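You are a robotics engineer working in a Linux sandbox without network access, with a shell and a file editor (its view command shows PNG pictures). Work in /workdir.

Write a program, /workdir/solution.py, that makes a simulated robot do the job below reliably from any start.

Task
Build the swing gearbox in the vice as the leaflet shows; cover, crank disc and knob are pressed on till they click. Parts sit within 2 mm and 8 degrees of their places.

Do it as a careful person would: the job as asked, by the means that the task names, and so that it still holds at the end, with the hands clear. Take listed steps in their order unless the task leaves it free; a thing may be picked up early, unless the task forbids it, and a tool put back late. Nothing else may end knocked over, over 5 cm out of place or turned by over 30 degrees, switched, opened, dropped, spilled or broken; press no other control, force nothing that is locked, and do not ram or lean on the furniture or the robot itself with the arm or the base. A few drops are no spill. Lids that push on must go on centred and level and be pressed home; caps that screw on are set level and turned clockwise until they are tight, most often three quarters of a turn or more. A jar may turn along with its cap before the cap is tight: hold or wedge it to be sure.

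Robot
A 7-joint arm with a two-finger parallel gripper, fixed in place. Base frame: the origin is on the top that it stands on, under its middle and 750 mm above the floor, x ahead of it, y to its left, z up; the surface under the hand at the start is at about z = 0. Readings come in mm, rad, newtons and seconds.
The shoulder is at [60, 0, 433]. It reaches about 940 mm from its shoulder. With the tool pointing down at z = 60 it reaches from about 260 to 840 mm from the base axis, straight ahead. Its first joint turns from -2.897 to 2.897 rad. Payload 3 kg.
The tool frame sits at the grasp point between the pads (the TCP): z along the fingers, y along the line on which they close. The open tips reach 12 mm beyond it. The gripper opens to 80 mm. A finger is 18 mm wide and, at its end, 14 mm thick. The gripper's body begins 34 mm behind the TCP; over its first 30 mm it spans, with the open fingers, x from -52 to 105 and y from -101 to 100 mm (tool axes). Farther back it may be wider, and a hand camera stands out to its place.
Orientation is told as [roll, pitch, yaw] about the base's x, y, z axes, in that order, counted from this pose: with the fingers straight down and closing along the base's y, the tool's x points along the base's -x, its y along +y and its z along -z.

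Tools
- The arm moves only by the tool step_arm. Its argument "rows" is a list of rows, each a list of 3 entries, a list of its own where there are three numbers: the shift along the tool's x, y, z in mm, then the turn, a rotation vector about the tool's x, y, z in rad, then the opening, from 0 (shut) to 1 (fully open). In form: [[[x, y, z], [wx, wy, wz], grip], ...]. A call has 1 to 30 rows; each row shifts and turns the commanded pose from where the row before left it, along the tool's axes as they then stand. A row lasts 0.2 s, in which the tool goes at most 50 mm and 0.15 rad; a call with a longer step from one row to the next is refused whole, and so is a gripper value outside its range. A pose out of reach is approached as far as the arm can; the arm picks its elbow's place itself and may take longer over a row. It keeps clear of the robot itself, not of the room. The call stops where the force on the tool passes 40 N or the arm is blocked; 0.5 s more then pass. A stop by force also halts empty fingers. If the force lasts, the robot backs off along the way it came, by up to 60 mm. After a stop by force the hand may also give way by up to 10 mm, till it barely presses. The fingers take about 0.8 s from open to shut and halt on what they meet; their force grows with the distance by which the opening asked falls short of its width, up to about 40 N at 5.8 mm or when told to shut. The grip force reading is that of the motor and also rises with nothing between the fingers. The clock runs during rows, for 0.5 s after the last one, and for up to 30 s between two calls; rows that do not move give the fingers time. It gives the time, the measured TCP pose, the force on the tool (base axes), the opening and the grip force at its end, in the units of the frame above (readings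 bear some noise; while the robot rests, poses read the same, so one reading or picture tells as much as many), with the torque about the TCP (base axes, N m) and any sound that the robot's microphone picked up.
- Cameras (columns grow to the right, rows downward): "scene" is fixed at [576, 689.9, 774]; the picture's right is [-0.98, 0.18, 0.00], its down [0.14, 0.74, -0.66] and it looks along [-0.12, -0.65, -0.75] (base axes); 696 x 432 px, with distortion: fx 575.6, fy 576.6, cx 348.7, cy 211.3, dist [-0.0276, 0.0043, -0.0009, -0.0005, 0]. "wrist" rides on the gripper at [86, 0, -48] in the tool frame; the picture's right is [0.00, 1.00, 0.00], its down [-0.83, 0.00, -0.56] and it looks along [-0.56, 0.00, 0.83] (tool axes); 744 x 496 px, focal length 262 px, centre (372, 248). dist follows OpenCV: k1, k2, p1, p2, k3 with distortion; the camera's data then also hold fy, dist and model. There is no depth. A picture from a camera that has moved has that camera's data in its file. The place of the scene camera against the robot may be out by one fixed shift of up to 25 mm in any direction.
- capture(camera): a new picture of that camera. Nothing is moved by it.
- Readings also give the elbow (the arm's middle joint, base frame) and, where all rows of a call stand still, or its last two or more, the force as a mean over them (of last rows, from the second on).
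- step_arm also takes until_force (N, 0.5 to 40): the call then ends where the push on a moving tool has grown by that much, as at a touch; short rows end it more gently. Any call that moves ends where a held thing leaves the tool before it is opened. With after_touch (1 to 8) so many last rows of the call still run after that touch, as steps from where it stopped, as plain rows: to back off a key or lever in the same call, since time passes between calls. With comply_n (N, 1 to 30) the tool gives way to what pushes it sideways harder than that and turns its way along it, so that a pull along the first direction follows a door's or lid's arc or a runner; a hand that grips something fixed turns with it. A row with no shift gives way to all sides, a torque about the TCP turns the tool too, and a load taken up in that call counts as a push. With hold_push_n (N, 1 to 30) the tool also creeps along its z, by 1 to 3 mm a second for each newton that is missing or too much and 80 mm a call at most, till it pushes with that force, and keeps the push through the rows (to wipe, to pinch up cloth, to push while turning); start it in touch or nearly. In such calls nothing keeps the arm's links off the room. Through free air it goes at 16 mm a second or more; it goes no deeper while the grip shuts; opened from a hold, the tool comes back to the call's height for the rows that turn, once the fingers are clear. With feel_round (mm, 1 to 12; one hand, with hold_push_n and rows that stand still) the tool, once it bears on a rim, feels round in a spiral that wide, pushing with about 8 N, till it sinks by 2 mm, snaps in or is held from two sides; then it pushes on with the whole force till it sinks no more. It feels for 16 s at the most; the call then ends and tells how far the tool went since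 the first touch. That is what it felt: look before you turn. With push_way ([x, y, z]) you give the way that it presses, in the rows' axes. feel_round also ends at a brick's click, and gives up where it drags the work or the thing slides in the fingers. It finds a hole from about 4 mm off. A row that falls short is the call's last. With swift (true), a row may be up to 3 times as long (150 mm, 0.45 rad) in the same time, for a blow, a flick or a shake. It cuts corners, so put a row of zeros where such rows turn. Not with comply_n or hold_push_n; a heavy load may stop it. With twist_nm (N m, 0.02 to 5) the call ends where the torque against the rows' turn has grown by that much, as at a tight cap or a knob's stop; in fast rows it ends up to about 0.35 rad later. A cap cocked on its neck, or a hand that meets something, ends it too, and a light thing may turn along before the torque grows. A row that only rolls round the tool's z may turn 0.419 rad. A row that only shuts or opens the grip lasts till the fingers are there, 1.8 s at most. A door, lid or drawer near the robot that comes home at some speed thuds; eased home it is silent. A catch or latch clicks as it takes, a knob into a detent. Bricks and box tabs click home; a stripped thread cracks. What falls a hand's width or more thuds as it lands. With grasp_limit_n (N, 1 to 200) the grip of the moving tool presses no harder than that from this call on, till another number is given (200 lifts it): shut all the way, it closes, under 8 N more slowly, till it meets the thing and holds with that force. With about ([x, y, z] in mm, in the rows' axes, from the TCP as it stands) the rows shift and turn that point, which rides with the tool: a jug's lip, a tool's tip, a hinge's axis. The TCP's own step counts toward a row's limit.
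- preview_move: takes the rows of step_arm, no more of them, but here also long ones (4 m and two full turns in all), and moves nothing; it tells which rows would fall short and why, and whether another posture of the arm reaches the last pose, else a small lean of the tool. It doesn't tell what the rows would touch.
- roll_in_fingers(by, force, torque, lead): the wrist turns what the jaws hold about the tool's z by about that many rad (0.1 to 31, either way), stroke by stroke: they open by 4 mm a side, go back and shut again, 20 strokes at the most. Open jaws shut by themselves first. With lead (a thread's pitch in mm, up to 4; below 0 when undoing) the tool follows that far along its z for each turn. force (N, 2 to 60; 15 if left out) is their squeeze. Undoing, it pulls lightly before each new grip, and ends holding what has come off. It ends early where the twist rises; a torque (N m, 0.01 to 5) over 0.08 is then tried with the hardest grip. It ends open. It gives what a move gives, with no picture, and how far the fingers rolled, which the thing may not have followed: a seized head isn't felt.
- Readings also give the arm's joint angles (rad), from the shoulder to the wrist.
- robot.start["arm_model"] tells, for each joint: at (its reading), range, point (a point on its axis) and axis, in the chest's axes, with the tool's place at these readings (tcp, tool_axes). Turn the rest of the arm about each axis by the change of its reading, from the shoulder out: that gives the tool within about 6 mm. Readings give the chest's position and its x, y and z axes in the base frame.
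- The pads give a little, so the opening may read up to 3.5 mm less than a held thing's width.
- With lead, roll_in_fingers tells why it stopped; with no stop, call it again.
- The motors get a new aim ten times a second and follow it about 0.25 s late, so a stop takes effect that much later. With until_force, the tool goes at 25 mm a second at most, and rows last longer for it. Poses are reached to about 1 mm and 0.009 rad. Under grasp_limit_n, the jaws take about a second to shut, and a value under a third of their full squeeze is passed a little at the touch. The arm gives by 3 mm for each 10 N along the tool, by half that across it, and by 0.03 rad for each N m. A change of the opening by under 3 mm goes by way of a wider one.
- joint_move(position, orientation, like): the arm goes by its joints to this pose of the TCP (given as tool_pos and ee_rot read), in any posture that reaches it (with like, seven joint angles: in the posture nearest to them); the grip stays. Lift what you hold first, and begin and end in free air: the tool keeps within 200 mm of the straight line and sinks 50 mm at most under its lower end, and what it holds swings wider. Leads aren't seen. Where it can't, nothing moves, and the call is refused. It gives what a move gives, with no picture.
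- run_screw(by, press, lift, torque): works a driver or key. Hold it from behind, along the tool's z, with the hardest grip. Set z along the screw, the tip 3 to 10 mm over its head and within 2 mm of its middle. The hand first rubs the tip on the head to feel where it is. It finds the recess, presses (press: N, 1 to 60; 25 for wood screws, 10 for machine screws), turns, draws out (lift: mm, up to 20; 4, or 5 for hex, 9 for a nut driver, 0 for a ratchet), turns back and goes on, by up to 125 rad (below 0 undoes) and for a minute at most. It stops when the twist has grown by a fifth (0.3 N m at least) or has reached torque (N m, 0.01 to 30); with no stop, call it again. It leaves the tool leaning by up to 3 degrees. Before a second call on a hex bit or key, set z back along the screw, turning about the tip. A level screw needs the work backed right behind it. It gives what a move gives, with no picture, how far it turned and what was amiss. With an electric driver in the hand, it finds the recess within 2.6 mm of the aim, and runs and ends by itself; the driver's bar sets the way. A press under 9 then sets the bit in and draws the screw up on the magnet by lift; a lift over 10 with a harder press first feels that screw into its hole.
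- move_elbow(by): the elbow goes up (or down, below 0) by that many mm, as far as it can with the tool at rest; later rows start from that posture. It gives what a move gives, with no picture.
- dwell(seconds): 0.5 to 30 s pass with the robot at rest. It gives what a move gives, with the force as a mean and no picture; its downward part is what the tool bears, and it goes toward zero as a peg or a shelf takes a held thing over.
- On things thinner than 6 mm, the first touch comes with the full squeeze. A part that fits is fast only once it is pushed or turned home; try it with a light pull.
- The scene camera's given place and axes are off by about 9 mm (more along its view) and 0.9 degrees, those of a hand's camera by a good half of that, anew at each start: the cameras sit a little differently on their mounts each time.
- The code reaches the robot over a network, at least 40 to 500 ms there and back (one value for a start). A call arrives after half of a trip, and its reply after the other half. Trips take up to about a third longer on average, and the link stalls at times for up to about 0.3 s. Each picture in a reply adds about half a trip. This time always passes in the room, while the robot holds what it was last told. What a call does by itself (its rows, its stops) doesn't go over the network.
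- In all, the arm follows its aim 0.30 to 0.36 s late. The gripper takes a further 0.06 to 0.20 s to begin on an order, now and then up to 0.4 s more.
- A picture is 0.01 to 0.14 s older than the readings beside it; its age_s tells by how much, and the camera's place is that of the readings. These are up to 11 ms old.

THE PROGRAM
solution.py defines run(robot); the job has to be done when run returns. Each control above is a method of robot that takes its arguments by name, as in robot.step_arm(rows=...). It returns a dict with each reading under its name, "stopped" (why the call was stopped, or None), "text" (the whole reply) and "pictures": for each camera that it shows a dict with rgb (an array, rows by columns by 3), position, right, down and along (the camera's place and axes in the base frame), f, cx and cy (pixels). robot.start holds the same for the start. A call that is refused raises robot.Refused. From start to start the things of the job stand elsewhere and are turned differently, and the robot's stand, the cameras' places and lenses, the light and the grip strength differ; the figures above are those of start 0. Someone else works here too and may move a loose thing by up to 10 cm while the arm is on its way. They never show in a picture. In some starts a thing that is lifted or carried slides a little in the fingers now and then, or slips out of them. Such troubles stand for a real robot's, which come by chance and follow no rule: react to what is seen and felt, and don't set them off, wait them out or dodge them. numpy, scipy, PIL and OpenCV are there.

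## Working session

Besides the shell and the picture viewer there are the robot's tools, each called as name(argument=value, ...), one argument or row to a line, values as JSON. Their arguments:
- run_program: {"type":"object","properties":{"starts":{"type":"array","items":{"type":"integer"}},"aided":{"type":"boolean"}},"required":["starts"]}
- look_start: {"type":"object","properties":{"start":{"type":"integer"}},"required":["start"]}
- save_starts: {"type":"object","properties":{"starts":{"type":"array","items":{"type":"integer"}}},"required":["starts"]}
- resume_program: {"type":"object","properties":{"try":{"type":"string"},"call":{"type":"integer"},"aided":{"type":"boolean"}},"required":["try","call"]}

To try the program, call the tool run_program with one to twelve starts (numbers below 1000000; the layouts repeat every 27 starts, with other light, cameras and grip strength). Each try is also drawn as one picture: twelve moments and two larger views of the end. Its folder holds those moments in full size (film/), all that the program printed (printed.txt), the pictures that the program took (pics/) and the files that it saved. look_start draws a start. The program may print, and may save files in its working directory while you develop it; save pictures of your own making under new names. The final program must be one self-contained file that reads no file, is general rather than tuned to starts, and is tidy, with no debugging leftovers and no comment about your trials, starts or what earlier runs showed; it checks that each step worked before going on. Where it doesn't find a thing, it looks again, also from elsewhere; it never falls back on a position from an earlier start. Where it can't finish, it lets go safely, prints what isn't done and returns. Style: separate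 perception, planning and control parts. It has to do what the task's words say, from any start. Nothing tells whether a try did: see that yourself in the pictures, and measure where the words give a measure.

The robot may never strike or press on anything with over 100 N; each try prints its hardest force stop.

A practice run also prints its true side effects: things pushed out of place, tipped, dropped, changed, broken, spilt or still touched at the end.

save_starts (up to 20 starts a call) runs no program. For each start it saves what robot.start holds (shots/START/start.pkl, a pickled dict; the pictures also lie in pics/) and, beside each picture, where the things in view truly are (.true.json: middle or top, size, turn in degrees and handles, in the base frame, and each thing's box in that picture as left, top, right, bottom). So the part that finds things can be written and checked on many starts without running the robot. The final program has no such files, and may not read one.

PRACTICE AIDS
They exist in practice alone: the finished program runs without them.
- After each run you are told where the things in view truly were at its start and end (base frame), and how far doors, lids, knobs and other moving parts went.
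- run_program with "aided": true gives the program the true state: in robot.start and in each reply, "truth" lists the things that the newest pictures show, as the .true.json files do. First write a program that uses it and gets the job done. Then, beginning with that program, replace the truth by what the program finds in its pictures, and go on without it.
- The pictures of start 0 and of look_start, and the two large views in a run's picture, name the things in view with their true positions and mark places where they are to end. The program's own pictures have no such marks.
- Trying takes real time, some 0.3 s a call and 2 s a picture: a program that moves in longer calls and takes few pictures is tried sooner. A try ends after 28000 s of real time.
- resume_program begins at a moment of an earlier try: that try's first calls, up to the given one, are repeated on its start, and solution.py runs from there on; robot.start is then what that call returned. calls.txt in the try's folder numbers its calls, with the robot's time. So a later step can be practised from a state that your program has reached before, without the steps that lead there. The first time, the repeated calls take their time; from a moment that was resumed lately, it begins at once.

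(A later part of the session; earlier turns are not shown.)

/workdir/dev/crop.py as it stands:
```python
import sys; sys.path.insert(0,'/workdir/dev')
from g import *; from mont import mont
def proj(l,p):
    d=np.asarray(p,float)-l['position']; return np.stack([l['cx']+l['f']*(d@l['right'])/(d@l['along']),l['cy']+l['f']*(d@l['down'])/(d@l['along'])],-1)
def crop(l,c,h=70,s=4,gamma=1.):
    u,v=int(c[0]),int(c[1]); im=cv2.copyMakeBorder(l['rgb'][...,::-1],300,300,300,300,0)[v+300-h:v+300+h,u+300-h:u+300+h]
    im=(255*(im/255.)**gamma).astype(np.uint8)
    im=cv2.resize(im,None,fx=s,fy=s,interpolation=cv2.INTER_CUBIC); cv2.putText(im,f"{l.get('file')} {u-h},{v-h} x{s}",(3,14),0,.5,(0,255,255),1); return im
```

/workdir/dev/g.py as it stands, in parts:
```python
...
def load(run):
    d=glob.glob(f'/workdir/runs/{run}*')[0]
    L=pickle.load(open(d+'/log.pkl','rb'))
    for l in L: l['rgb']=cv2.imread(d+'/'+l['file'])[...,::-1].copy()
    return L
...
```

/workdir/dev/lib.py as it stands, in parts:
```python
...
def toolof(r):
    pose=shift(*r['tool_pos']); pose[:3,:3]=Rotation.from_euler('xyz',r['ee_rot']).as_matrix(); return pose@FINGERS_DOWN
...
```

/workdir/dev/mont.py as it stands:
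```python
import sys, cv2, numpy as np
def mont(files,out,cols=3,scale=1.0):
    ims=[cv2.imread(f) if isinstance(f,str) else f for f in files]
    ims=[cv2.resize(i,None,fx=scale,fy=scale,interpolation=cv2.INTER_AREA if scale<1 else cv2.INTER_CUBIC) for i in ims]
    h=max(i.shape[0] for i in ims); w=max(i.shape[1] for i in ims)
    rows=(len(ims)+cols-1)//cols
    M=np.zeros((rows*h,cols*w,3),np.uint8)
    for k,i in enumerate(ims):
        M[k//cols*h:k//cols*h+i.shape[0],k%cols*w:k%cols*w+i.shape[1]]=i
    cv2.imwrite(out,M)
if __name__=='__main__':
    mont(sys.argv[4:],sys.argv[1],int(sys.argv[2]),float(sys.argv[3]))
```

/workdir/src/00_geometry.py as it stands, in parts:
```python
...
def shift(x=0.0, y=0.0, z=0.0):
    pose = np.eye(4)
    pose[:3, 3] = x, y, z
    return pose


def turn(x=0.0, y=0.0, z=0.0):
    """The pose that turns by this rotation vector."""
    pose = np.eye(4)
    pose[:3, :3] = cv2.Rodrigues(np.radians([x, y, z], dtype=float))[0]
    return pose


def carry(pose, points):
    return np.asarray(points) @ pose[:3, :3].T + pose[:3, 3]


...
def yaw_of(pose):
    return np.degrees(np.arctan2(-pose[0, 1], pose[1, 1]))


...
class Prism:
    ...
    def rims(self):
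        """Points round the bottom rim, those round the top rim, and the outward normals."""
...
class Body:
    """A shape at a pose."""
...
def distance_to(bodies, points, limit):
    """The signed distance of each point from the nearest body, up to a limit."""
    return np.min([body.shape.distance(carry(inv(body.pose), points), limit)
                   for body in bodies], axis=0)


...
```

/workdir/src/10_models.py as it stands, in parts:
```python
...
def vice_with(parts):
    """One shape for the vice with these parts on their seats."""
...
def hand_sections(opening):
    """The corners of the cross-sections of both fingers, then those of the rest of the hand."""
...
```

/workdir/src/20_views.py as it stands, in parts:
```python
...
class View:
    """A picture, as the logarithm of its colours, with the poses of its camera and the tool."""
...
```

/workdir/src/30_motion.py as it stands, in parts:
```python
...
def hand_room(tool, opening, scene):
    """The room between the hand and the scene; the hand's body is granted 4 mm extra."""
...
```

View /workdir/v/a.png

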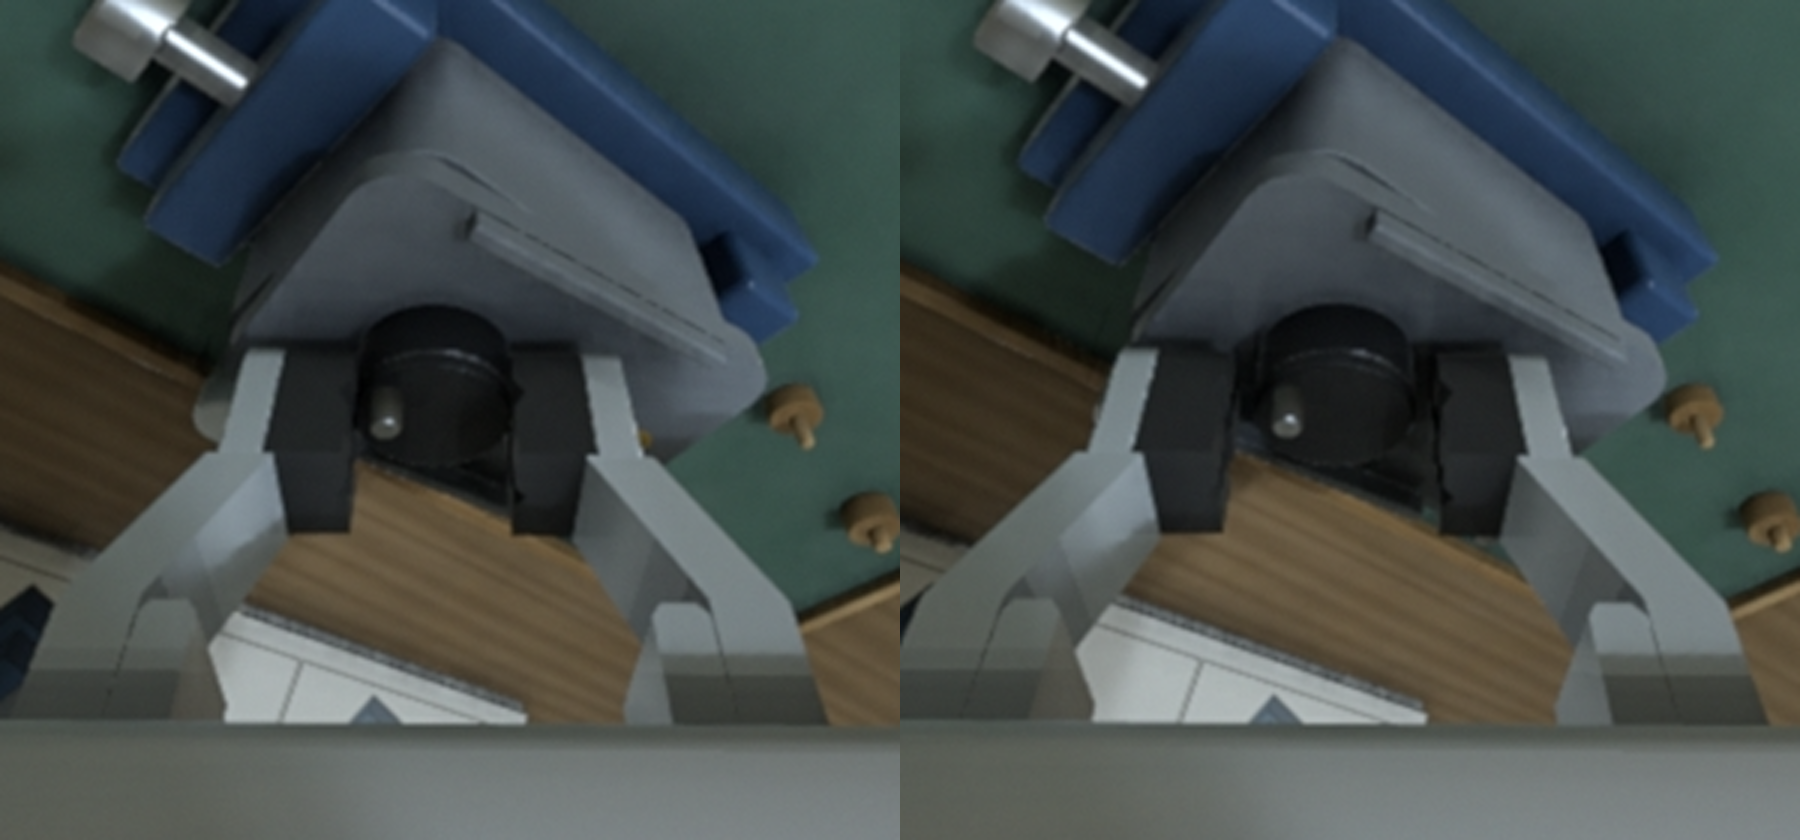

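```bash
cd /workdir && cat dev/t_pics.py; cat runs/040_start101/printed.txt; sed -n 140,165p runs/040_start101/calls.txt | tr '\n' ';'; ls runs/040_start101/pics | grep png | tr '\n' ' ' | cut -c1-900
```

```text
from lib import *
d='/workdir/runs/'+sys.argv[1]; C=[int(l.split()[0]) for l in open(d+'/calls.txt') if 'capture' in l]
F=sorted(glob.glob(d+'/pics/*.png'),key=lambda f:int(os.path.basename(f).split('_')[0]))[-len(C):]; ims=[]
for c in map(int,sys.argv[2].split(',')):
    f=F[C.index(c)]; J=json.load(open(f[:-3]+'json')); v=View.of(dict(J,rgb=cv2.imread(f)[...,::-1]),np.eye(4),80)
    ims.append(draw(v,[],np.array(eval(sys.argv[3]),float),60,380,text=str(c)))
mont(ims,'/workdir/v/a.png',3)
crank disc: something was heard to pop off.
gearbox cover: it is nowhere to be seen.
clutch spring: it is nowhere to be seen.
worm wheel: it is nowhere to be seen.
worm wheel: it is nowhere to be seen.
worm wheel: it is nowhere to be seen.
clutch shaft: it is nowhere to be seen.
crank gear: it is nowhere to be seen.
thrust washer: it is nowhere to be seen.
thrust washer: it is nowhere to be seen.
thrust washer: it is nowhere to be seen.
thrust washer: it is nowhere to be seen.
thrust washer: it is nowhere to be seen.
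thrust washer: it is nowhere to be seen.
thrust washer: it is nowhere to be seen.
thrust washer: it is nowhere to be seen.
Giving up: it is nowhere to be seen.
Not fitted: thrust washer, crank gear, clutch shaft, worm wheel, clutch spring, gearbox cover, crank disc, pull knob.
140 251.7 s joint_move;141 254.1 s step_arm;142 256.4 s step_arm;143 258.8 s joint_move;144 260.9 s joint_move;145 262.2 s joint_move;146 262.4 s capture;147 264.1 s step_arm;148 265.2 s joint_move;149 266.4 s joint_move;150 267.5 s step_arm;151 268.6 s joint_move;152 269.7 s joint_move;153 272.4 s step_arm;154 274.1 s step_arm;155 276.4 s step_arm;156 277.9 s step_arm;157 280.3 s joint_move;158 280.6 s capture;159 282.4 s joint_move;160 282.6 s capture;161 285.2 s joint_move;162 287.5 s joint_move;163 289.7 s joint_move;164 289.9 s capture;165 291.6 s joint_move;000_scene.png 000_wrist.png 001_scene.png 002_wrist.png 004_wrist.png 007_wrist.png 009_wrist.png 012_wrist.png 014_wrist.png 017_wrist.png 023_wrist.png 033_wrist.png 045_wrist.png 048_wrist.png 050_wrist.png 053_wrist.png 057_wrist.png 061_wrist.png 071_wrist.png 082_wrist.png 085_wrist.png 088_wrist.png 098_wrist.png 1002_wrist.png 1004_wrist.png 1006_wrist.png 1008_wrist.png 1010_wrist.png 1013_wrist.png 1015_wrist.png 1017_wrist.png 1019_wrist.png 1021_wrist.png 1024_wrist.png 1026_wrist.png 1028_wrist.png 1030_wrist.png 1032_wrist.png 1036_wrist.png 1038_wrist.png 1040_wrist.png 1042_wrist.png 1044_wrist.png 1047_wrist.png 1049_wrist.png 1051_wrist.png 1053_wrist.png 1055_wrist.png 1058_wrist.png 1060_wrist.png 1062_wrist.png 1064_wrist.png 1066_wrist.png 1069_wrist.png 1071_wrist.png 1073_wrist.png 1075_wrist.png 1077_wrist.png 109_wrist.png 111_wrist.png 115_wrist.png 123_wrist.p
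```

```bash
cd /workdir && ./py t_pics.py 040_start101 146,158,160,175,184,193 '(426,50,65)'
```

```text
(no output)
```

View /workdir/v/a.png

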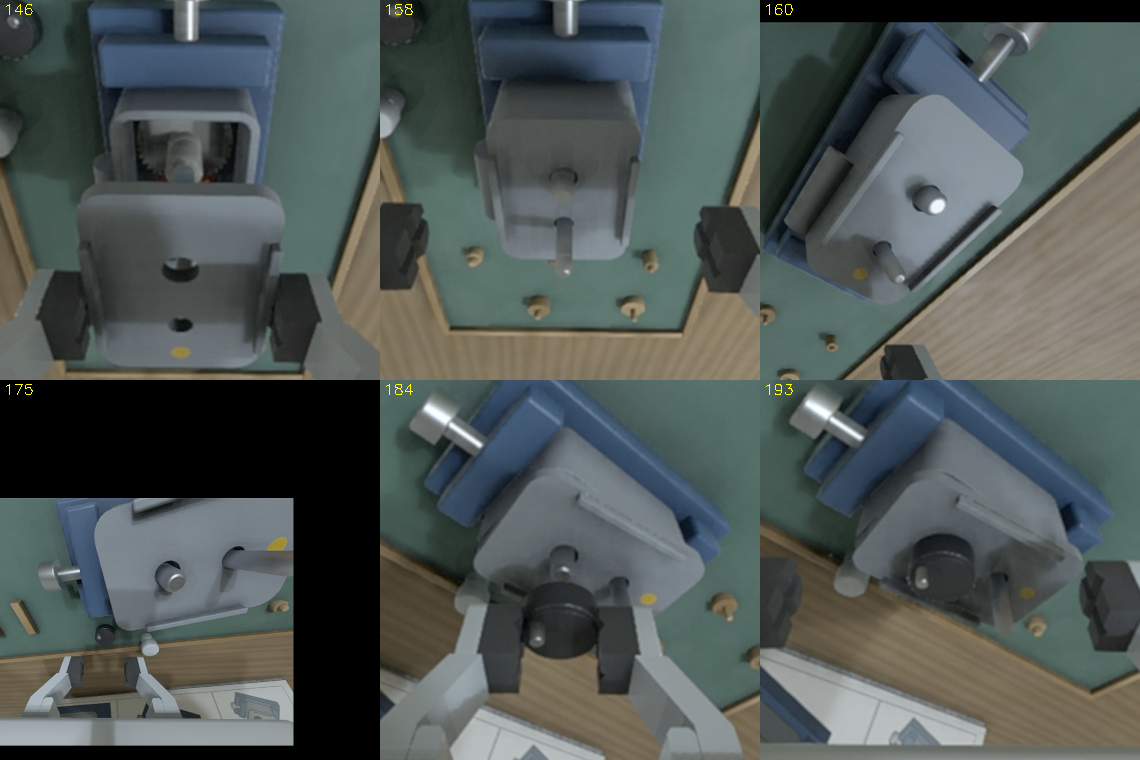

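```bash
cd /workdir && cat > solution.py <<'E'
def run(robot):
    def show(t,r): print(t,r['tool_pos'],r['ee_rot'],r['ft_force'],r['ft_torque'],r['grip_width'],r['stopped'] if 'stopped' in r else '',[l for l in r['text'].splitlines() if 'heard' in l])
    r=robot.start; show('start',r)
    robot.capture(camera='wrist'); robot.capture(camera='scene')
E
cat dev/lib.py; cat dev/hand0.py | head -40
```

```text
import sys,pickle,json,glob,time,os; sys.path.insert(0,'/workdir/dev')
src=''.join(open(f).read() for f in sorted(glob.glob('/workdir/src/*.py')))
open(f'/tmp/sol_{os.getpid()}.py','w').write(src); exec(compile(src,f'/tmp/sol_{os.getpid()}.py','exec'))
from mont import mont
np.set_printoptions(precision=2,suppress=True,linewidth=200)
def shot(n): return pickle.load(open(f'/workdir/shots/{n}/start.pkl','rb'))
def things(n): return {t['name']:t for c in('scene','wrist') for t in json.load(open(f'/workdir/shots/{n%27}/pics/000_{c}.true.json'))['things']}
def truth_tray(n):
    t=things(n)['gearbox cover']; A=turn(z=t['yaw']); p=np.round(A[:3,:3].T@t['centre']/5)*5-[145,40,0]; return A@shift(p[0],p[1],0)
def toolof(r):
    pose=shift(*r['tool_pos']); pose[:3,:3]=Rotation.from_euler('xyz',r['ee_rot']).as_matrix(); return pose@FINGERS_DOWN
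def getlog(d): 
    d=d if d.startswith('/') else '/workdir/runs/'+d
    L=pickle.load(open(d+'/log.pkl','rb'))
    for l in L: l['dir']=d
    return L
def viewof(l): return View.of(dict(l,rgb=cv2.imread(l['dir']+'/'+l['file'])[...,::-1]),toolof(l['read']),l['read']['grip_width'])
def perr(T,P):
    E=inv(T)@P; return np.r_[E[:3,3],np.degrees(np.arctan2(E[1,0],E[0,0]))]
def draw(view,bodies,centre=None,half=None,size=400,scene=(),gamma=.7,text='',reach=None):
    im=(255*((np.exp(view.image)-10).clip(0,255)/255)**gamma).astype(np.uint8)[...,::-1]
    if centre is None: s=size/744; o=np.zeros(2); dims=(size,int(496*s))
    else:
        h=half*262/((centre-view.eye)@view.camera[:3,2]); s=size/2/h; o=np.nan_to_num(view.project(np.array(centre)))-h; dims=(size,size)
    im=cv2.warpAffine(im,np.float32([[s,0,-o[0]*s],[0,s,-o[1]*s]]),dims,flags=cv2.INTER_CUBIC)
    for b in bodies:
        P=carry(b.pose,outline(b.shape,carry(inv(b.pose),view.eye))[0]); P=P[in_sight(P,view.eye,[b,*scene])]
        for u in view.project(P):
            if np.isfinite(u).all(): cv2.circle(im,tuple(((u-o)*s*4).astype(int).tolist()),4,(0,0,255),-1,cv2.LINE_AA,2)
        if reach:
            for u in match_edges(view,b,scene,reach).pixels: cv2.circle(im,tuple(((u-o)*s*4).astype(int).tolist()),4,(255,255,0),-1,cv2.LINE_AA,2)
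    cv2.putText(im,text,(3,14),0,.5,(0,255,255),1); return im
DS=['016_start1','016_start2','016_start9']+['017_start%d'%n for n in (4,5,8,10,11,13,14,19,20,21,22,25)]
BY={p.name:p for p in PARTS}
def dataset(d):
    L=getlog(d); tp,vp,m=pickle.load(open(L[0]['dir']+'/cal.pkl','rb')); tray=Body(TRAY,tp)
    cast=colour_cast([viewof(l).corrected(m,0) for l in L if l['tag']=='survey'],tray)
    for l in L: l['v']=viewof(l).corrected(m,cast)
    scene=[Body(VICE,vp),tray]+find_obstacles([l['v'] for l in L if l['tag']=='survey'],tray)
    rack={p:Body(p.shape,tp@shift(*p.rack)) for p in (WASHER,SHAFT,WHEEL,SPRING,COVER)}
    return L,scene,rack,cast
def boxc(b): return carry(b.pose,(b.shape.low+b.shape.high)/2)

def closeviews(L,p):
    S=[l for l in L if l['tag']==p.name]; t=S[-1]['truth'][p.name]
    S2=[l for l in S if norm(np.subtract(l['truth'][p.name]['centre'],t['centre']))<2]
    if len(S2)<2: S2=[l for l in S if l not in S2 or 0] if False else [l for l in S if norm(np.subtract(l['truth'][p.name]['centre'],t['centre']))>=2]
    return [l['v'] for l in S2],S2[-1]['truth'][p.name]
def note(*a): pass
def place_of(s):
    pl=Workplace.__new__(Workplace)
    pl.tray,pl.vice,pl.mount,pl.cast=Body(TRAY,s['tray']),Body(VICE,s['vice']),s['mount'],s['cast']
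    pl.obstacles=[Body(ROOM,s['tray']),Body(STAND,np.eye(4)),Body(LEAFLET,s['leaflet'])]
    pl.poses={BY[k]:v for k,v in s['poses'].items()}; pl.doubtful=set(BY[k] for k in s.get('doubtful',())); pl.fitted=[BY[k] for k in s['fitted']]
    return pl
class FakeArm:
    def __init__(s,K,q): s.K=K; s.joints=np.array(q); s.opening=80; s.force=np.zeros(3); s.aim=s.tool; s.sounds=''
    @property
    def tool(s): return s.K.forward(s.joints)[0]
    def jump(s,pose,joints=None):
        q=s.K.solve(pose,s.joints if joints is None else joints,True)
        if q is None or s.K.spare(q)<0: raise Setback('fake: out of reach')
        s.joints=q; s.aim=pose
    settle=jump
    def slide(s,pose,step=15,touch=None): s.jump(pose); return False
    def set_opening(s,o,squeeze=0): s.opening=o or s.width; return True
def fakejob(n):
    s,H,st=pickle.load(open('/workdir/dev/places.pkl','rb'))[n]; j=Job.__new__(Job); pl=j.place=place_of(s); pl.trails={}
    pl.obstacles+=[Body(Shape([box(*zip(a,b),None,30)]),pl.tray.pose) for a,b in H]
    j.kinematics=Kinematics(st); j.router=Router(j.kinematics,pl.tray); j.part=j.held=None
    j.look=lambda: type('V',(),dict(eye=carry(j.arm.tool,CAMERA[:3,3])))
    return j
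import sys; sys.path.insert(0,'/workdir/dev')
from crop import *
L=load('015_start0')
def sproj(l,P):
    R=np.c_[l['right'],l['down'],l['along']]; X=(P-l['position'])@R
    return cv2.projectPoints(X.reshape(-1,3),np.zeros(3),np.zeros(3),np.array([[l['f'],0,l['cx']],[0,l['fy'],l['cy']],[0,0,1]]),np.array(l['dist']))[0].reshape(*P.shape[:-1],2)
ims=[]
for l,s,ext in[(L[0],3,(-130,150,-270,40)),(L[1],2,(-200,200,-425,40))]:
    xs=np.arange(ext[0],ext[1],1/s); zs=np.arange(ext[2],ext[3],1/s); X,Z=np.meshgrid(xs,zs)
    P=l['p']+np.stack([X,0*X,Z],-1)@l['R'].T
    im=cv2.remap((255*(l['rgb'][...,::-1]/255.)**.7).astype(np.uint8),sproj(l,P).astype(np.float32),None,cv2.INTER_CUBIC)
    for x in range(-200,200,20):
        for z in range(-420,40,20): cv2.circle(im,(int((x-ext[0])*s),int((z-ext[2])*s)),3 if x%100==0 and z%100==0 else 1,(0,0,255),-1)
    ims.append(im)
mont(ims,'v/a.png',2)
```

resume_program(
  try="040_start101",
  call=178,
  aided=true,
)

```text
start 101: the program ran to its end; ended at 316 s after 2 calls; force stops 0; side effects: none; picture: runs/042_start101/film.png
truly, at the start (base frame, mm): thrust washer middle [477.0, 180.0, 20.0], turned -135.0 degrees; crank gear middle [600.0, 1.0, 21.0], turned 144.0 degrees; clutch shaft middle [520.0, 138.0, 42.0], turned -135.0 degrees; worm wheel middle [573.0, 170.0, 20.0], turned -135.0 degrees; clutch spring middle [559.0, 99.0, 20.0], turned -135.0 degrees; gearbox cover middle [361.0, -71.0, 21.0], turned -135.0 degrees; crank disc middle [450.0, -26.0, 16.0], turned 177.0 degrees; pull knob middle [491.0, -4.0, 19.0], turned 17.0 degrees; gearbox leaflet middle [652.0, -156.0, 133.0], turned -133.0 degrees; gearbox housing middle [429.0, 54.0, 35.0], turned -135.0 degrees; gearbox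 tray middle [435.0, 60.0, 11.0], turned -135.0 degrees; blue work shorts middle [166.0, -315.0, 29.0], its own corners (two of the hem, then the upper outer ends) [[110.0, -323.0, 2.0], [185.0, -384.0, 1.0], [185.0, -391.0, 35.0], [105.0, -377.0, 1.0]], the middle of its top edge [237.0, -370.0, 55.0], 24% lying open
truly, at the end (base frame, mm): crank gear middle [426.0, 51.0, 56.0], turned 129.0 degrees; clutch shaft middle [441.0, 69.0, 60.0], turned -145.0 degrees; gearbox cover middle [432.0, 60.0, 67.0], turned -129.0 degrees; crank disc middle [450.0, -26.0, 16.0], turned 177.0 degrees; pull knob middle [491.0, -4.0, 19.0], turned 17.0 degrees; gearbox housing middle [428.0, 53.0, 35.0], turned -135.0 degrees; gearbox tray middle [435.0, 60.0, 11.0], turned -135.0 degrees; gearbox leaflet middle [652.0, -156.0, 133.0], turned -133.0 degrees; blue work shorts middle [166.0, -315.0, 29.0], its own corners (two of the hem, then the upper outer ends) [[110.0, -323.0, 2.0], [185.0, -384.0, 1.0], [185.0, -391.0, 35.0], [105.0, -377.0, 1.0]], the middle of its top edge [237.0, -370.0, 55.0], 24% lying open
start [449.7, -26.2, 25.0] [-0.002, 0.002, -0.939] [-0.2, -0.1, -0.3] [0.01, 0.0, -0.02] 34.0 None []
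```

```bash
cd /workdir && ls runs/042_start101/pics runs/042_start101/film && python -c "
import cv2,glob,numpy as np
fs=sorted(glob.glob('runs/042_start101/pics/*.png'))[-2:]
print(fs)
im=[cv2.resize(cv2.imread(f),(900,600),interpolation=cv2.INTER_CUBIC) for f in fs]
cv2.imwrite('v/a.png',np.hstack(im))
"
```

```text
runs/042_start101/film:
00_0s.png
01_21s.png
02_53s.png
03_77s.png
04_98s.png
05_117s.png
06_139s.png
07_164s.png
08_193s.png
09_245s.png
10_290s.png
11_316s.png

runs/042_start101/pics:
213_wrist.json
213_wrist.png
214_scene.json
214_scene.png
['runs/042_start101/pics/213_wrist.png', 'runs/042_start101/pics/214_scene.png']
```

View /workdir/v/a.png

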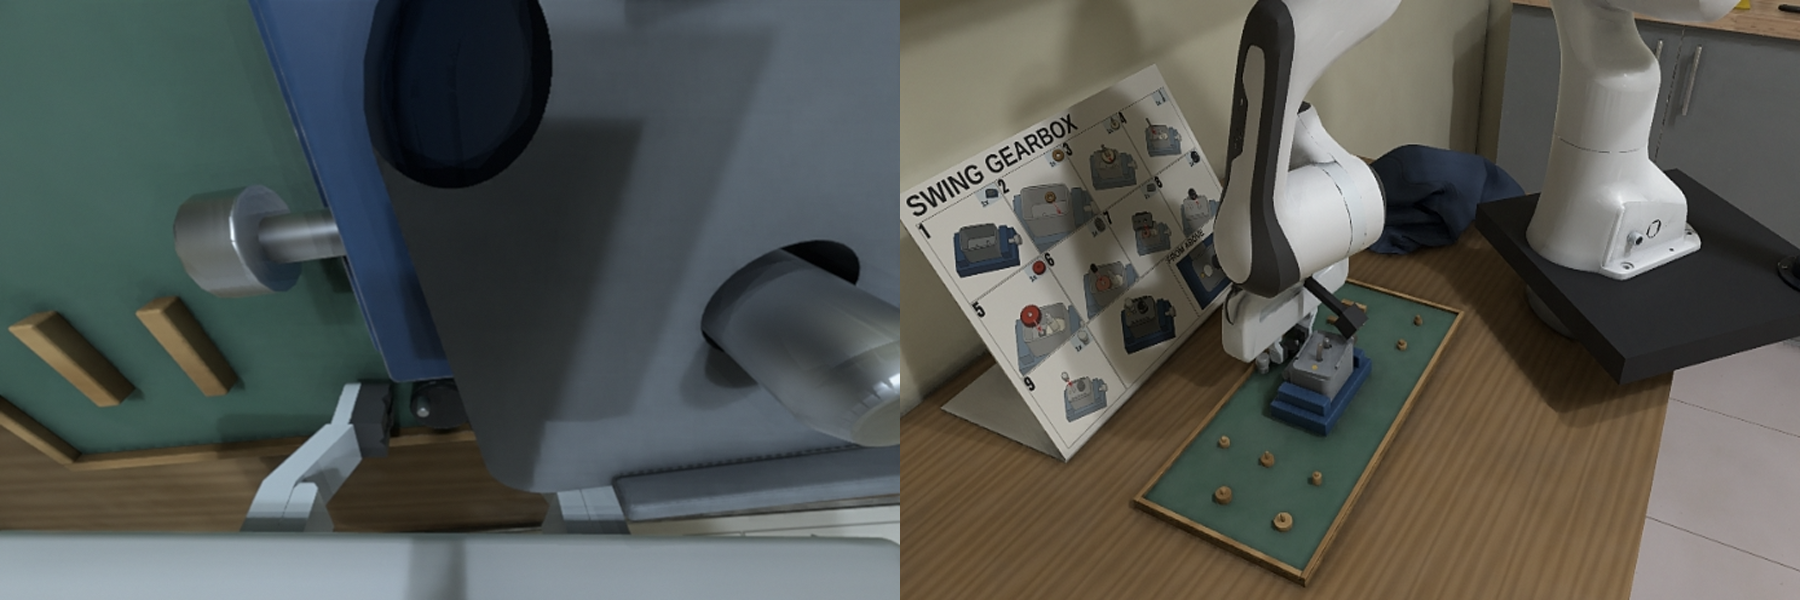

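View /workdir/runs/042_start101/film.png

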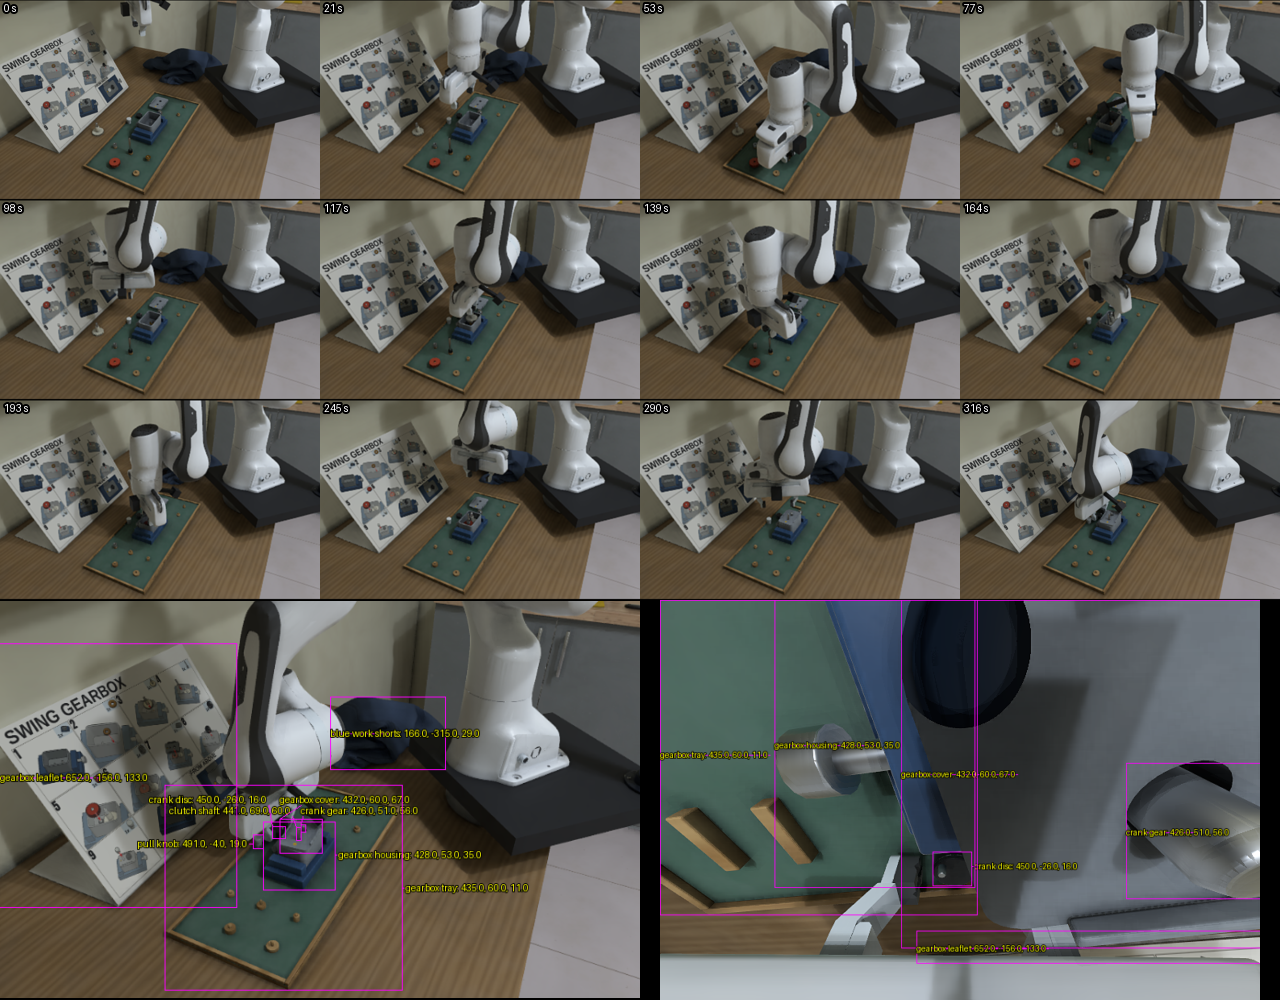

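```bash
cd /workdir && cat > dev/t_cam.py <<'E'
from lib import *
J=json.load(open('/workdir/runs/042_start101/pics/214_scene.json')); im=cv2.imread('/workdir/runs/042_start101/pics/214_scene.png')
def sproj(l,P):
    R=np.c_[l['right'],l['down'],l['along']]; X=(P-l['position'])@R
    return cv2.projectPoints(X.reshape(-1,3),np.zeros(3),np.zeros(3),np.array([[l['f'],0,l['cx']],[0,l['fy'],l['cy']],[0,0,1]]),np.array(l['dist']))[0].reshape(*P.shape[:-1],2)
tool=toolof(dict(tool_pos=[449.7, -26.2, 25.0],ee_rot=[-0.002, 0.002, -0.939]))
V=Body(vice_with(PARTS[:6]),shift(435,60)@turn(z=-135))
print(hand_room(tool,34,[V]))
d=distance_to([V],carry(tool,HAND_SKIN),30); print(HAND_SKIN[d.argsort()[:5]],np.sort(d)[:5])
for s in V.shape.solids[:12]:
    P=carry(inv(tool)@V.pose,np.vstack(s.rims[:2])); print(s.colour,P.min(0),P.max(0))
c=sproj(J,carry(tool,[[60,0,-50.]]))[0]; s=10; o=c-60
big=cv2.warpAffine((255*(im/255.)**.6).astype(np.uint8),np.float32([[s,0,-o[0]*s],[0,s,-o[1]*s]]),(1200,1200),flags=cv2.INTER_CUBIC)
off=np.array(eval(sys.argv[1]))
for st in hand_sections(34)[2:]:
    U=((sproj(J,carry(tool,st))-o)*s+off).astype(np.int32)
    cv2.polylines(big,list(U),True,(0,0,255)); cv2.polylines(big,list(np.ascontiguousarray(U.transpose(1,0,2))),False,(0,0,255))
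for sol in V.shape.solids:
    if sol.colour in('blue','polished'): cv2.polylines(big,[((sproj(J,carry(V.pose,sol.rims[1]))-o)*s+off).astype(np.int32)],True,(0,255,255))
cv2.circle(big,tuple(((sproj(J,carry(tool,[[86,0,-48.]]))[0]-o)*s+off).astype(int).tolist()),4,(0,255,0),-1)
cv2.imwrite('/workdir/v/a.png',big)
E
./py t_cam.py '(0,0)'
```

```text
12.0
[[ 98.    16.   -62.  ]
 [104.    16.   -62.  ]
 [ 98.     9.6  -62.  ]
 [104.     9.6  -62.  ]
 [ 19.    38.31 -34.  ]] [16.16 16.63 17.24 17.63 19.13]
brass [68.88 20.46 -9.92] [84.27 35.86 -6.88]
cream [ 58.38   9.95 -15.95] [94.79 46.35 -9.85]
cream [ 70.23  21.74 -36.42] [ 82.99  34.51 -15.89]
steel [ 72.68  24.12 -49.51] [ 80.61  32.06 -36.39]
black [ 74.48  46.09 -16.96] [86.03 57.65 -6.93]
polished [ 77.3   48.81 -61.55] [ 83.32  54.82 -16.93]
red [ 64.98  36.56 -24.99] [ 95.56  67.14 -16.9 ]
steel [ 75.04  46.59 -35.66] [ 85.54  57.08 -24.93]
grey [ 49.24   0.7  -42.03] [107.4   77.24 -36.81]
grey [ 50.56  22.56 -46.01] [ 59.65  62.55 -41.94]
grey [ 97.01  15.37 -45.9 ] [106.1   55.36 -41.83]
blue [ 33.83 -25.22  -2.3 ] [122.63 103.34  15.26]
```

View /workdir/v/a.png

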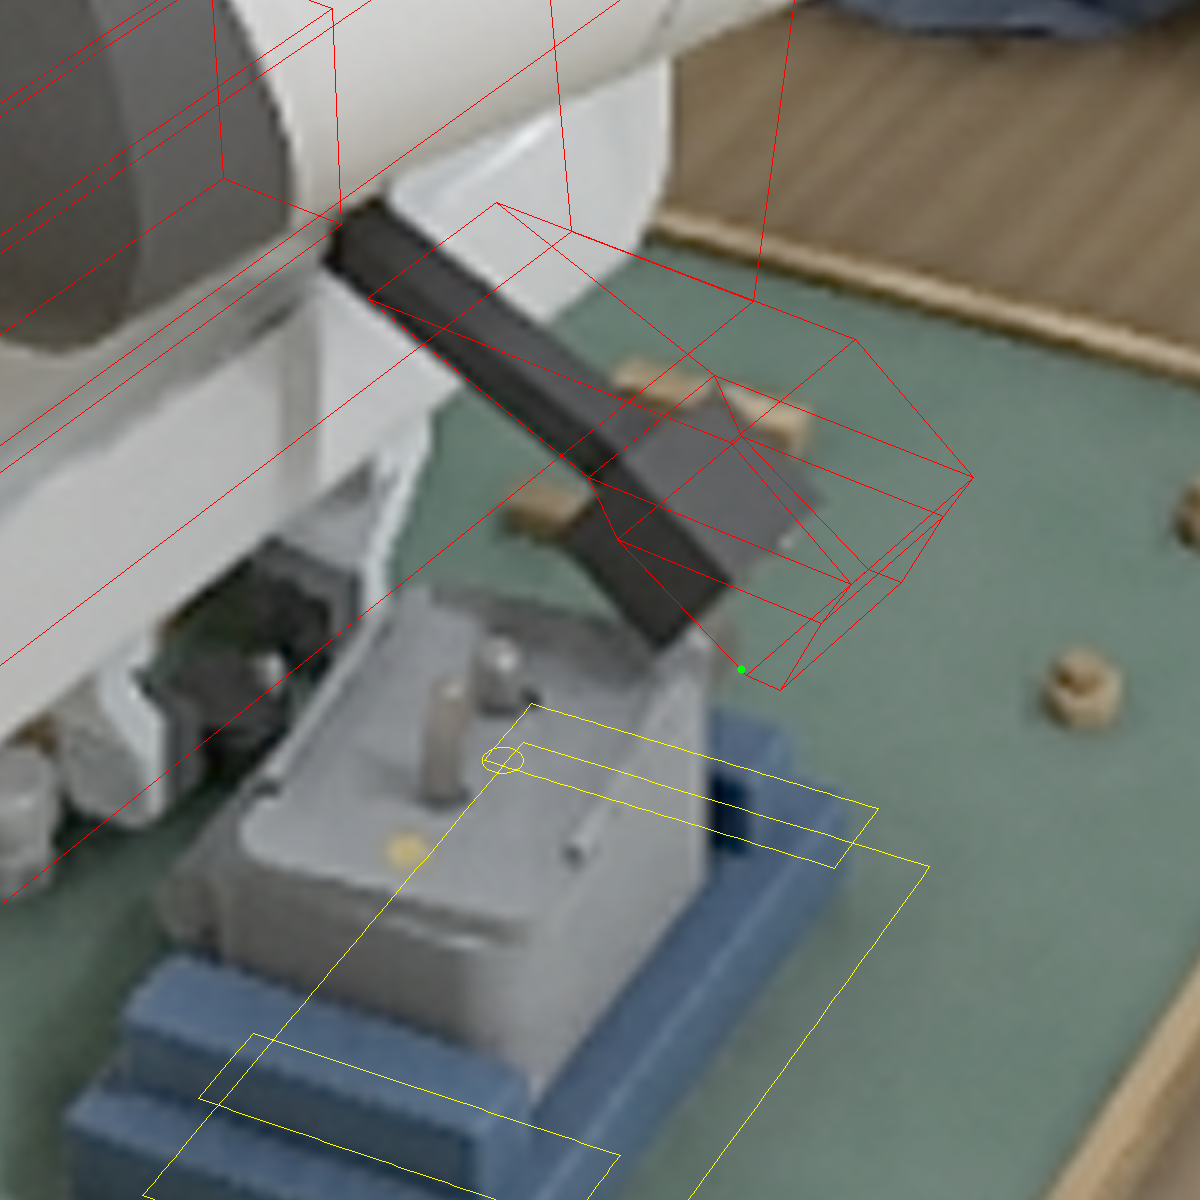

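resume_program(
  try="040_start101",
  call=174,
  aided=true,
)

```text
start 101: the program ran to its end; ended at 312 s after 2 calls; force stops 0; side effects: none; picture: runs/043_start101/film.png
truly, at the start (base frame, mm): thrust washer middle [477.0, 180.0, 20.0], turned -135.0 degrees; crank gear middle [600.0, 1.0, 21.0], turned 144.0 degrees; clutch shaft middle [520.0, 138.0, 42.0], turned -135.0 degrees; worm wheel middle [573.0, 170.0, 20.0], turned -135.0 degrees; clutch spring middle [559.0, 99.0, 20.0], turned -135.0 degrees; gearbox cover middle [361.0, -71.0, 21.0], turned -135.0 degrees; crank disc middle [450.0, -26.0, 16.0], turned 177.0 degrees; pull knob middle [491.0, -4.0, 19.0], turned 17.0 degrees; gearbox leaflet middle [652.0, -156.0, 133.0], turned -133.0 degrees; gearbox housing middle [429.0, 54.0, 35.0], turned -135.0 degrees; gearbox tray middle [435.0, 60.0, 11.0], turned -135.0 degrees; blue work shorts middle [166.0, -315.0, 29.0], its own corners (two of the hem, then the upper outer ends) [[110.0, -323.0, 2.0], [185.0, -384.0, 1.0], [185.0, -391.0, 35.0], [105.0, -377.0, 1.0]], the middle of its top edge [237.0, -370.0, 55.0], 24% lying open
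truly, at the end (base frame, mm): crank gear middle [426.0, 51.0, 56.0], turned 129.0 degrees; clutch shaft middle [441.0, 69.0, 60.0], turned -145.0 degrees; clutch spring middle [441.0, 70.0, 56.0], turned -102.0 degrees; gearbox cover middle [432.0, 60.0, 67.0], turned -129.0 degrees; crank disc middle [450.0, -26.0, 16.0], turned 177.0 degrees; pull knob middle [491.0, -4.0, 19.0], turned 17.0 degrees; gearbox housing middle [428.0, 53.0, 35.0], turned -135.0 degrees; gearbox tray middle [435.0, 60.0, 11.0], turned -135.0 degrees; gearbox leaflet middle [652.0, -156.0, 133.0], turned -133.0 degrees; blue work shorts middle [166.0, -315.0, 29.0], its own corners (two of the hem, then the upper outer ends) [[110.0, -323.0, 2.0], [185.0, -384.0, 1.0], [185.0, -391.0, 35.0], [105.0, -377.0, 1.0]], the middle of its top edge [237.0, -370.0, 55.0], 24% lying open
start [449.9, -26.0, 60.1] [0.0, 0.0, -0.939] [-0.3, -0.1, -0.3] [0.01, 0.0, -0.02] 34.0 None []
```

```bash
cd /workdir && cat /tmp/final_v1.py dev/spy.py > solution.py && echo "TRIES=1" >> solution.py
```

```text
(no output)
```

run_program(
  starts=[101],
  aided=true,
)

```text
start 101: the program ran to its end; ended at 420 s after 246 calls; force stops 0; side effects: none; picture: runs/044_start101/film.png
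truly, at the start (base frame, mm): thrust washer middle [477.0, 180.0, 20.0], turned -135.0 degrees; crank gear middle [600.0, 1.0, 21.0], turned 144.0 degrees; clutch shaft middle [520.0, 138.0, 42.0], turned -135.0 degrees; worm wheel middle [573.0, 170.0, 20.0], turned -135.0 degrees; clutch spring middle [559.0, 99.0, 20.0], turned -135.0 degrees; gearbox cover middle [361.0, -71.0, 21.0], turned -135.0 degrees; crank disc middle [450.0, -26.0, 16.0], turned 177.0 degrees; pull knob middle [491.0, -4.0, 19.0], turned 17.0 degrees; gearbox leaflet middle [652.0, -156.0, 133.0], turned -133.0 degrees; gearbox housing middle [429.0, 54.0, 35.0], turned -135.0 degrees; gearbox tray middle [435.0, 60.0, 11.0], turned -135.0 degrees; blue work shorts middle [166.0, -315.0, 29.0], its own corners (two of the hem, then the upper outer ends) [[110.0, -323.0, 2.0], [185.0, -384.0, 1.0], [185.0, -391.0, 35.0], [105.0, -377.0, 1.0]], the middle of its top edge [237.0, -370.0, 55.0], 24% lying open
truly, at the end (base frame, mm): clutch shaft middle [442.0, 69.0, 60.0], turned -144.0 degrees; gearbox cover middle [434.0, 59.0, 67.0], turned -134.0 degrees; crank disc middle [425.0, 51.0, 76.0], turned -133.0 degrees; pull knob middle [442.0, 69.0, 90.0], turned 65.0 degrees; gearbox housing middle [428.0, 53.0, 35.0], turned -135.0 degrees; gearbox tray middle [435.0, 60.0, 11.0], turned -135.0 degrees; gearbox leaflet middle [652.0, -156.0, 133.0], turned -133.0 degrees
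The gearbox is built.
```

```bash
cd /workdir && grep -v '^# cand' runs/044_start101/notes.txt | sed -n '/^150 /,/^195 /p' | cut -c1-210
```

```text
150 264s fetch/approach/set_opening [ 1.8 -2.2 99.8] y170 F [ 0. -1.  0.] w 62.0 q3 0.0 
151 267s fetch/approach/go/swing_to/jump [143.8  39.1  94.5] y180 F [ 0. -0. -0.] w 62.0 q3 -0.6 
152 269s fetch/approach/go/swing_to/jump [143.8  38.8  64. ] y180 F [-1. -0. -0.] w 62.0 q3 -0.6 
153 fetch/approach/look x035.png
154 271s fetch/grip/slide [143.6  39.3  31.1] y180 F [ 0.  0. -0.] w 62.0 q3 -0.5 
155 272s fetch/grip/settle/jump [143.8  38.4  29. ] y180 F [-1.  1.  0.] w 62.0 q3 -0.5 
156 273s fetch/grip/settle/jump [143.8  38.5  29.1] y180 F [ 0. -0. -0.] w 62.0 q3 -0.5 
157 276s fetch/grip/set_opening [143.8  38.5  29.1] y180 F [ 0. -0.  0.] w 49.2 q3 -0.5 
158 278s bring/lift/draw_out/slide [144.3  38.3  63.9] y180 F [0. 0. 1.] w 49.2 q3 -0.6 
159 280s bring/go/swing_to/jump [144.7  38.5 134.8] y180 F [-0.  0. -0.] w 49.2 q3 -0.7 
160 282s bring/go/swing_to/jump [ -0.3  -0.1 134.7] y-180 F [1. 0. 0.] w 49.2 q3 -0.4 
161 284s bring/go/swing_to/jump [ -0.3   0.1 113.7] y-180 F [ 0.  0. -0.] w 49.2 q3 -0.3 
162 bring/look x036.png
163 286s thread/slide [  0.4   0.4 106.5] y-180 F [-0.  1. -0.] w 49.2 q3 -0.3 
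164 287s thread/settle/jump [  0.2   0.2 103.5] y-180 F [ 0. -1. -0.] w 49.2 q3 -0.2 
165 288s thread/jump [-0.   0.1 98.4] y-180 F [ 0.  0. -0.] w 49.2 q3 -0.2 
166 289s thread/slide [-0.3 -0.1 93.9] y-180 F [ 0. -0. -0.] w 49.2 q3 -0.2 
167 290s thread/settle/jump [ 0.1  0.1 91.9] y-180 F [-1. -0.  0.] w 49.2 q3 -0.1 
168 291s thread/jump [-0.2 -0.2 87.1] y-180 F [ 0. -1. -1.] w 49.2 q3 -0.1 
169 294s press/slide [ 0.1 -0.2 75.4] y-180 F [ 1. -1.  1.] w 49.2 q3 -0.1 stopped in row 9: the force on the tool changed by as much as was asked; the commanded pose now lies on the ro heard: snap
170 296s let_go/set_opening [ 0.2 -0.3 75.3] y-180 F [ 0. -1.  1.] w 56.1 q3 -0.1 
171 298s retreat/draw_out/slide [ -0.5  -0.4 110. ] y-180 F [-0.  0. -0.] w 56.1 q3 -0.2 
172 300s inspect/look_at/set_opening [ -0.6  -0.5 110. ] y-180 F [0. 0. 0.] w 80.0 q3 -0.2 
173 302s inspect/look_at/go/swing_to/jump [ 15.4   0.6 100.1] y-180 F [ 0. -0. -1.] w 80.0 q3 0.0 
174 inspect/look_at/look x037.png
175 304s inspect/look_at/go/swing_to/jump [-66.3  13.8  99.5] y-150 F [-0.  0.  0.] w 80.0 q3 -0.0 
176 inspect/look_at/look x038.png
177 307s locate/look_at/go/swing_to/jump [-66.2  13.9 134.8] y-150 F [0. 0. 0.] w 80.0 q3 0.0 
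178 309s locate/look_at/go/swing_to/jump [ 10.   48.5 135.1] y-150 F [-0.  0. -1.] w 80.0 q3 -0.4 
179 310s locate/look_at/go/swing_to/jump [  9.8  48.3 100. ] y-150 F [-0.  0. -0.] w 80.0 q3 -0.3 
180 locate/look_at/look x039.png
181 312s locate/look_at/go/swing_to/jump [-68.1  57.4  99.6] y-120 F [ 0. -0. -0.] w 80.0 q3 -0.3 
182 locate/look_at/look x040.png
183 317s locate/look_at/go/swing_to/jump [-58.6  23.1 100. ] y150 F [ 0. -0. -0.] w 80.0 q3 0.0 
184 locate/look_at/look x041.png
185 323s fetch/approach/set_opening [-58.5  22.9  99.8] y150 F [ 1. -0. -1.] w 33.5 q3 0.0 
186 326s fetch/approach/go/swing_to/jump [48.9 71.4 94.6] y81 F [ 0. -0.  0.] w 33.5 q3 -0.4 
187 327s fetch/approach/go/swing_to/jump [48.7 71.3 59.4] y81 F [-0.  0.  0.] w 33.5 q3 -0.3 
188 fetch/approach/look x042.png
189 329s fetch/grip/slide [48.1 70.3 26.8] y81 F [ 0.  0. -0.] w 33.5 q3 -0.2 
190 331s fetch/grip/settle/jump [49.  70.8 24.7] y81 F [1. 1. 1.] w 33.5 q3 -0.2 
191 332s fetch/grip/set_opening [49.  70.8 24.6] y81 F [ 0.  0. -0.] w 20.6 q3 -0.2 
192 335s bring/lift/draw_out/slide [49.4 71.7 59.9] y81 F [ 0.  0. -1.] w 20.6 q3 -0.3 
193 337s bring/go/swing_to/jump [ 50.   71.5 134.5] y81 F [-0. -0.  0.] w 20.6 q3 -0.5 
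194 339s bring/go/swing_to/jump [ 11.   -0.1 135.1] y130 F [-0.  0.  0.] w 20.6 q3 0.0 
195 340s bring/go/swing_to/jump [ 10.9  -0.3 105.1] y130 F [ 0.  0. -0.] w 20.6 q3 0.0 
```

```bash
cd /workdir && cat > dev/t_poses.py <<'E'
from lib import *
d='/workdir/runs/040_start101'; C=[int(l.split()[0]) for l in open(d+'/calls.txt') if 'capture' in l]
F=sorted(glob.glob(d+'/pics/*.png'),key=lambda f:int(os.path.basename(f).split('_')[0]))[-len(C):]
V=Body(vice_with(PARTS[:6]),shift(434.5,59.5)@turn(z=-135))
for c in (158,160,164,166,170,175):
    f=F[C.index(c)]; J=json.load(open(f[:-3]+'json')); v=View.of(dict(J,rgb=cv2.imread(f)[...,::-1]),np.eye(4),80)
    T=v.camera@inv(CAMERA); P=inv(V.pose)@T; print(c,P[:3,3],yaw_of(P),hand_room(T,80,[V]))
E
./py t_poses.py; ./py t_pics.py 040_start101 160,164,166,170 '(435,60,65)'
```

```text
158 [16.08 -0.04 99.08] 179.89293451201397 12.0
160 [-64.32  13.42  99.37] -150.30507762036876 12.0
164 [10.13 48.31 98.95] -150.11024226444883 12.0
166 [-67.74  57.71  99.41] -120.05138712004037 12.0
170 [-20.66 -23.88  98.77] 179.77408775101046 12.0
175 [50.14 72.03 59.17] 81.19561350112537 12.0
```

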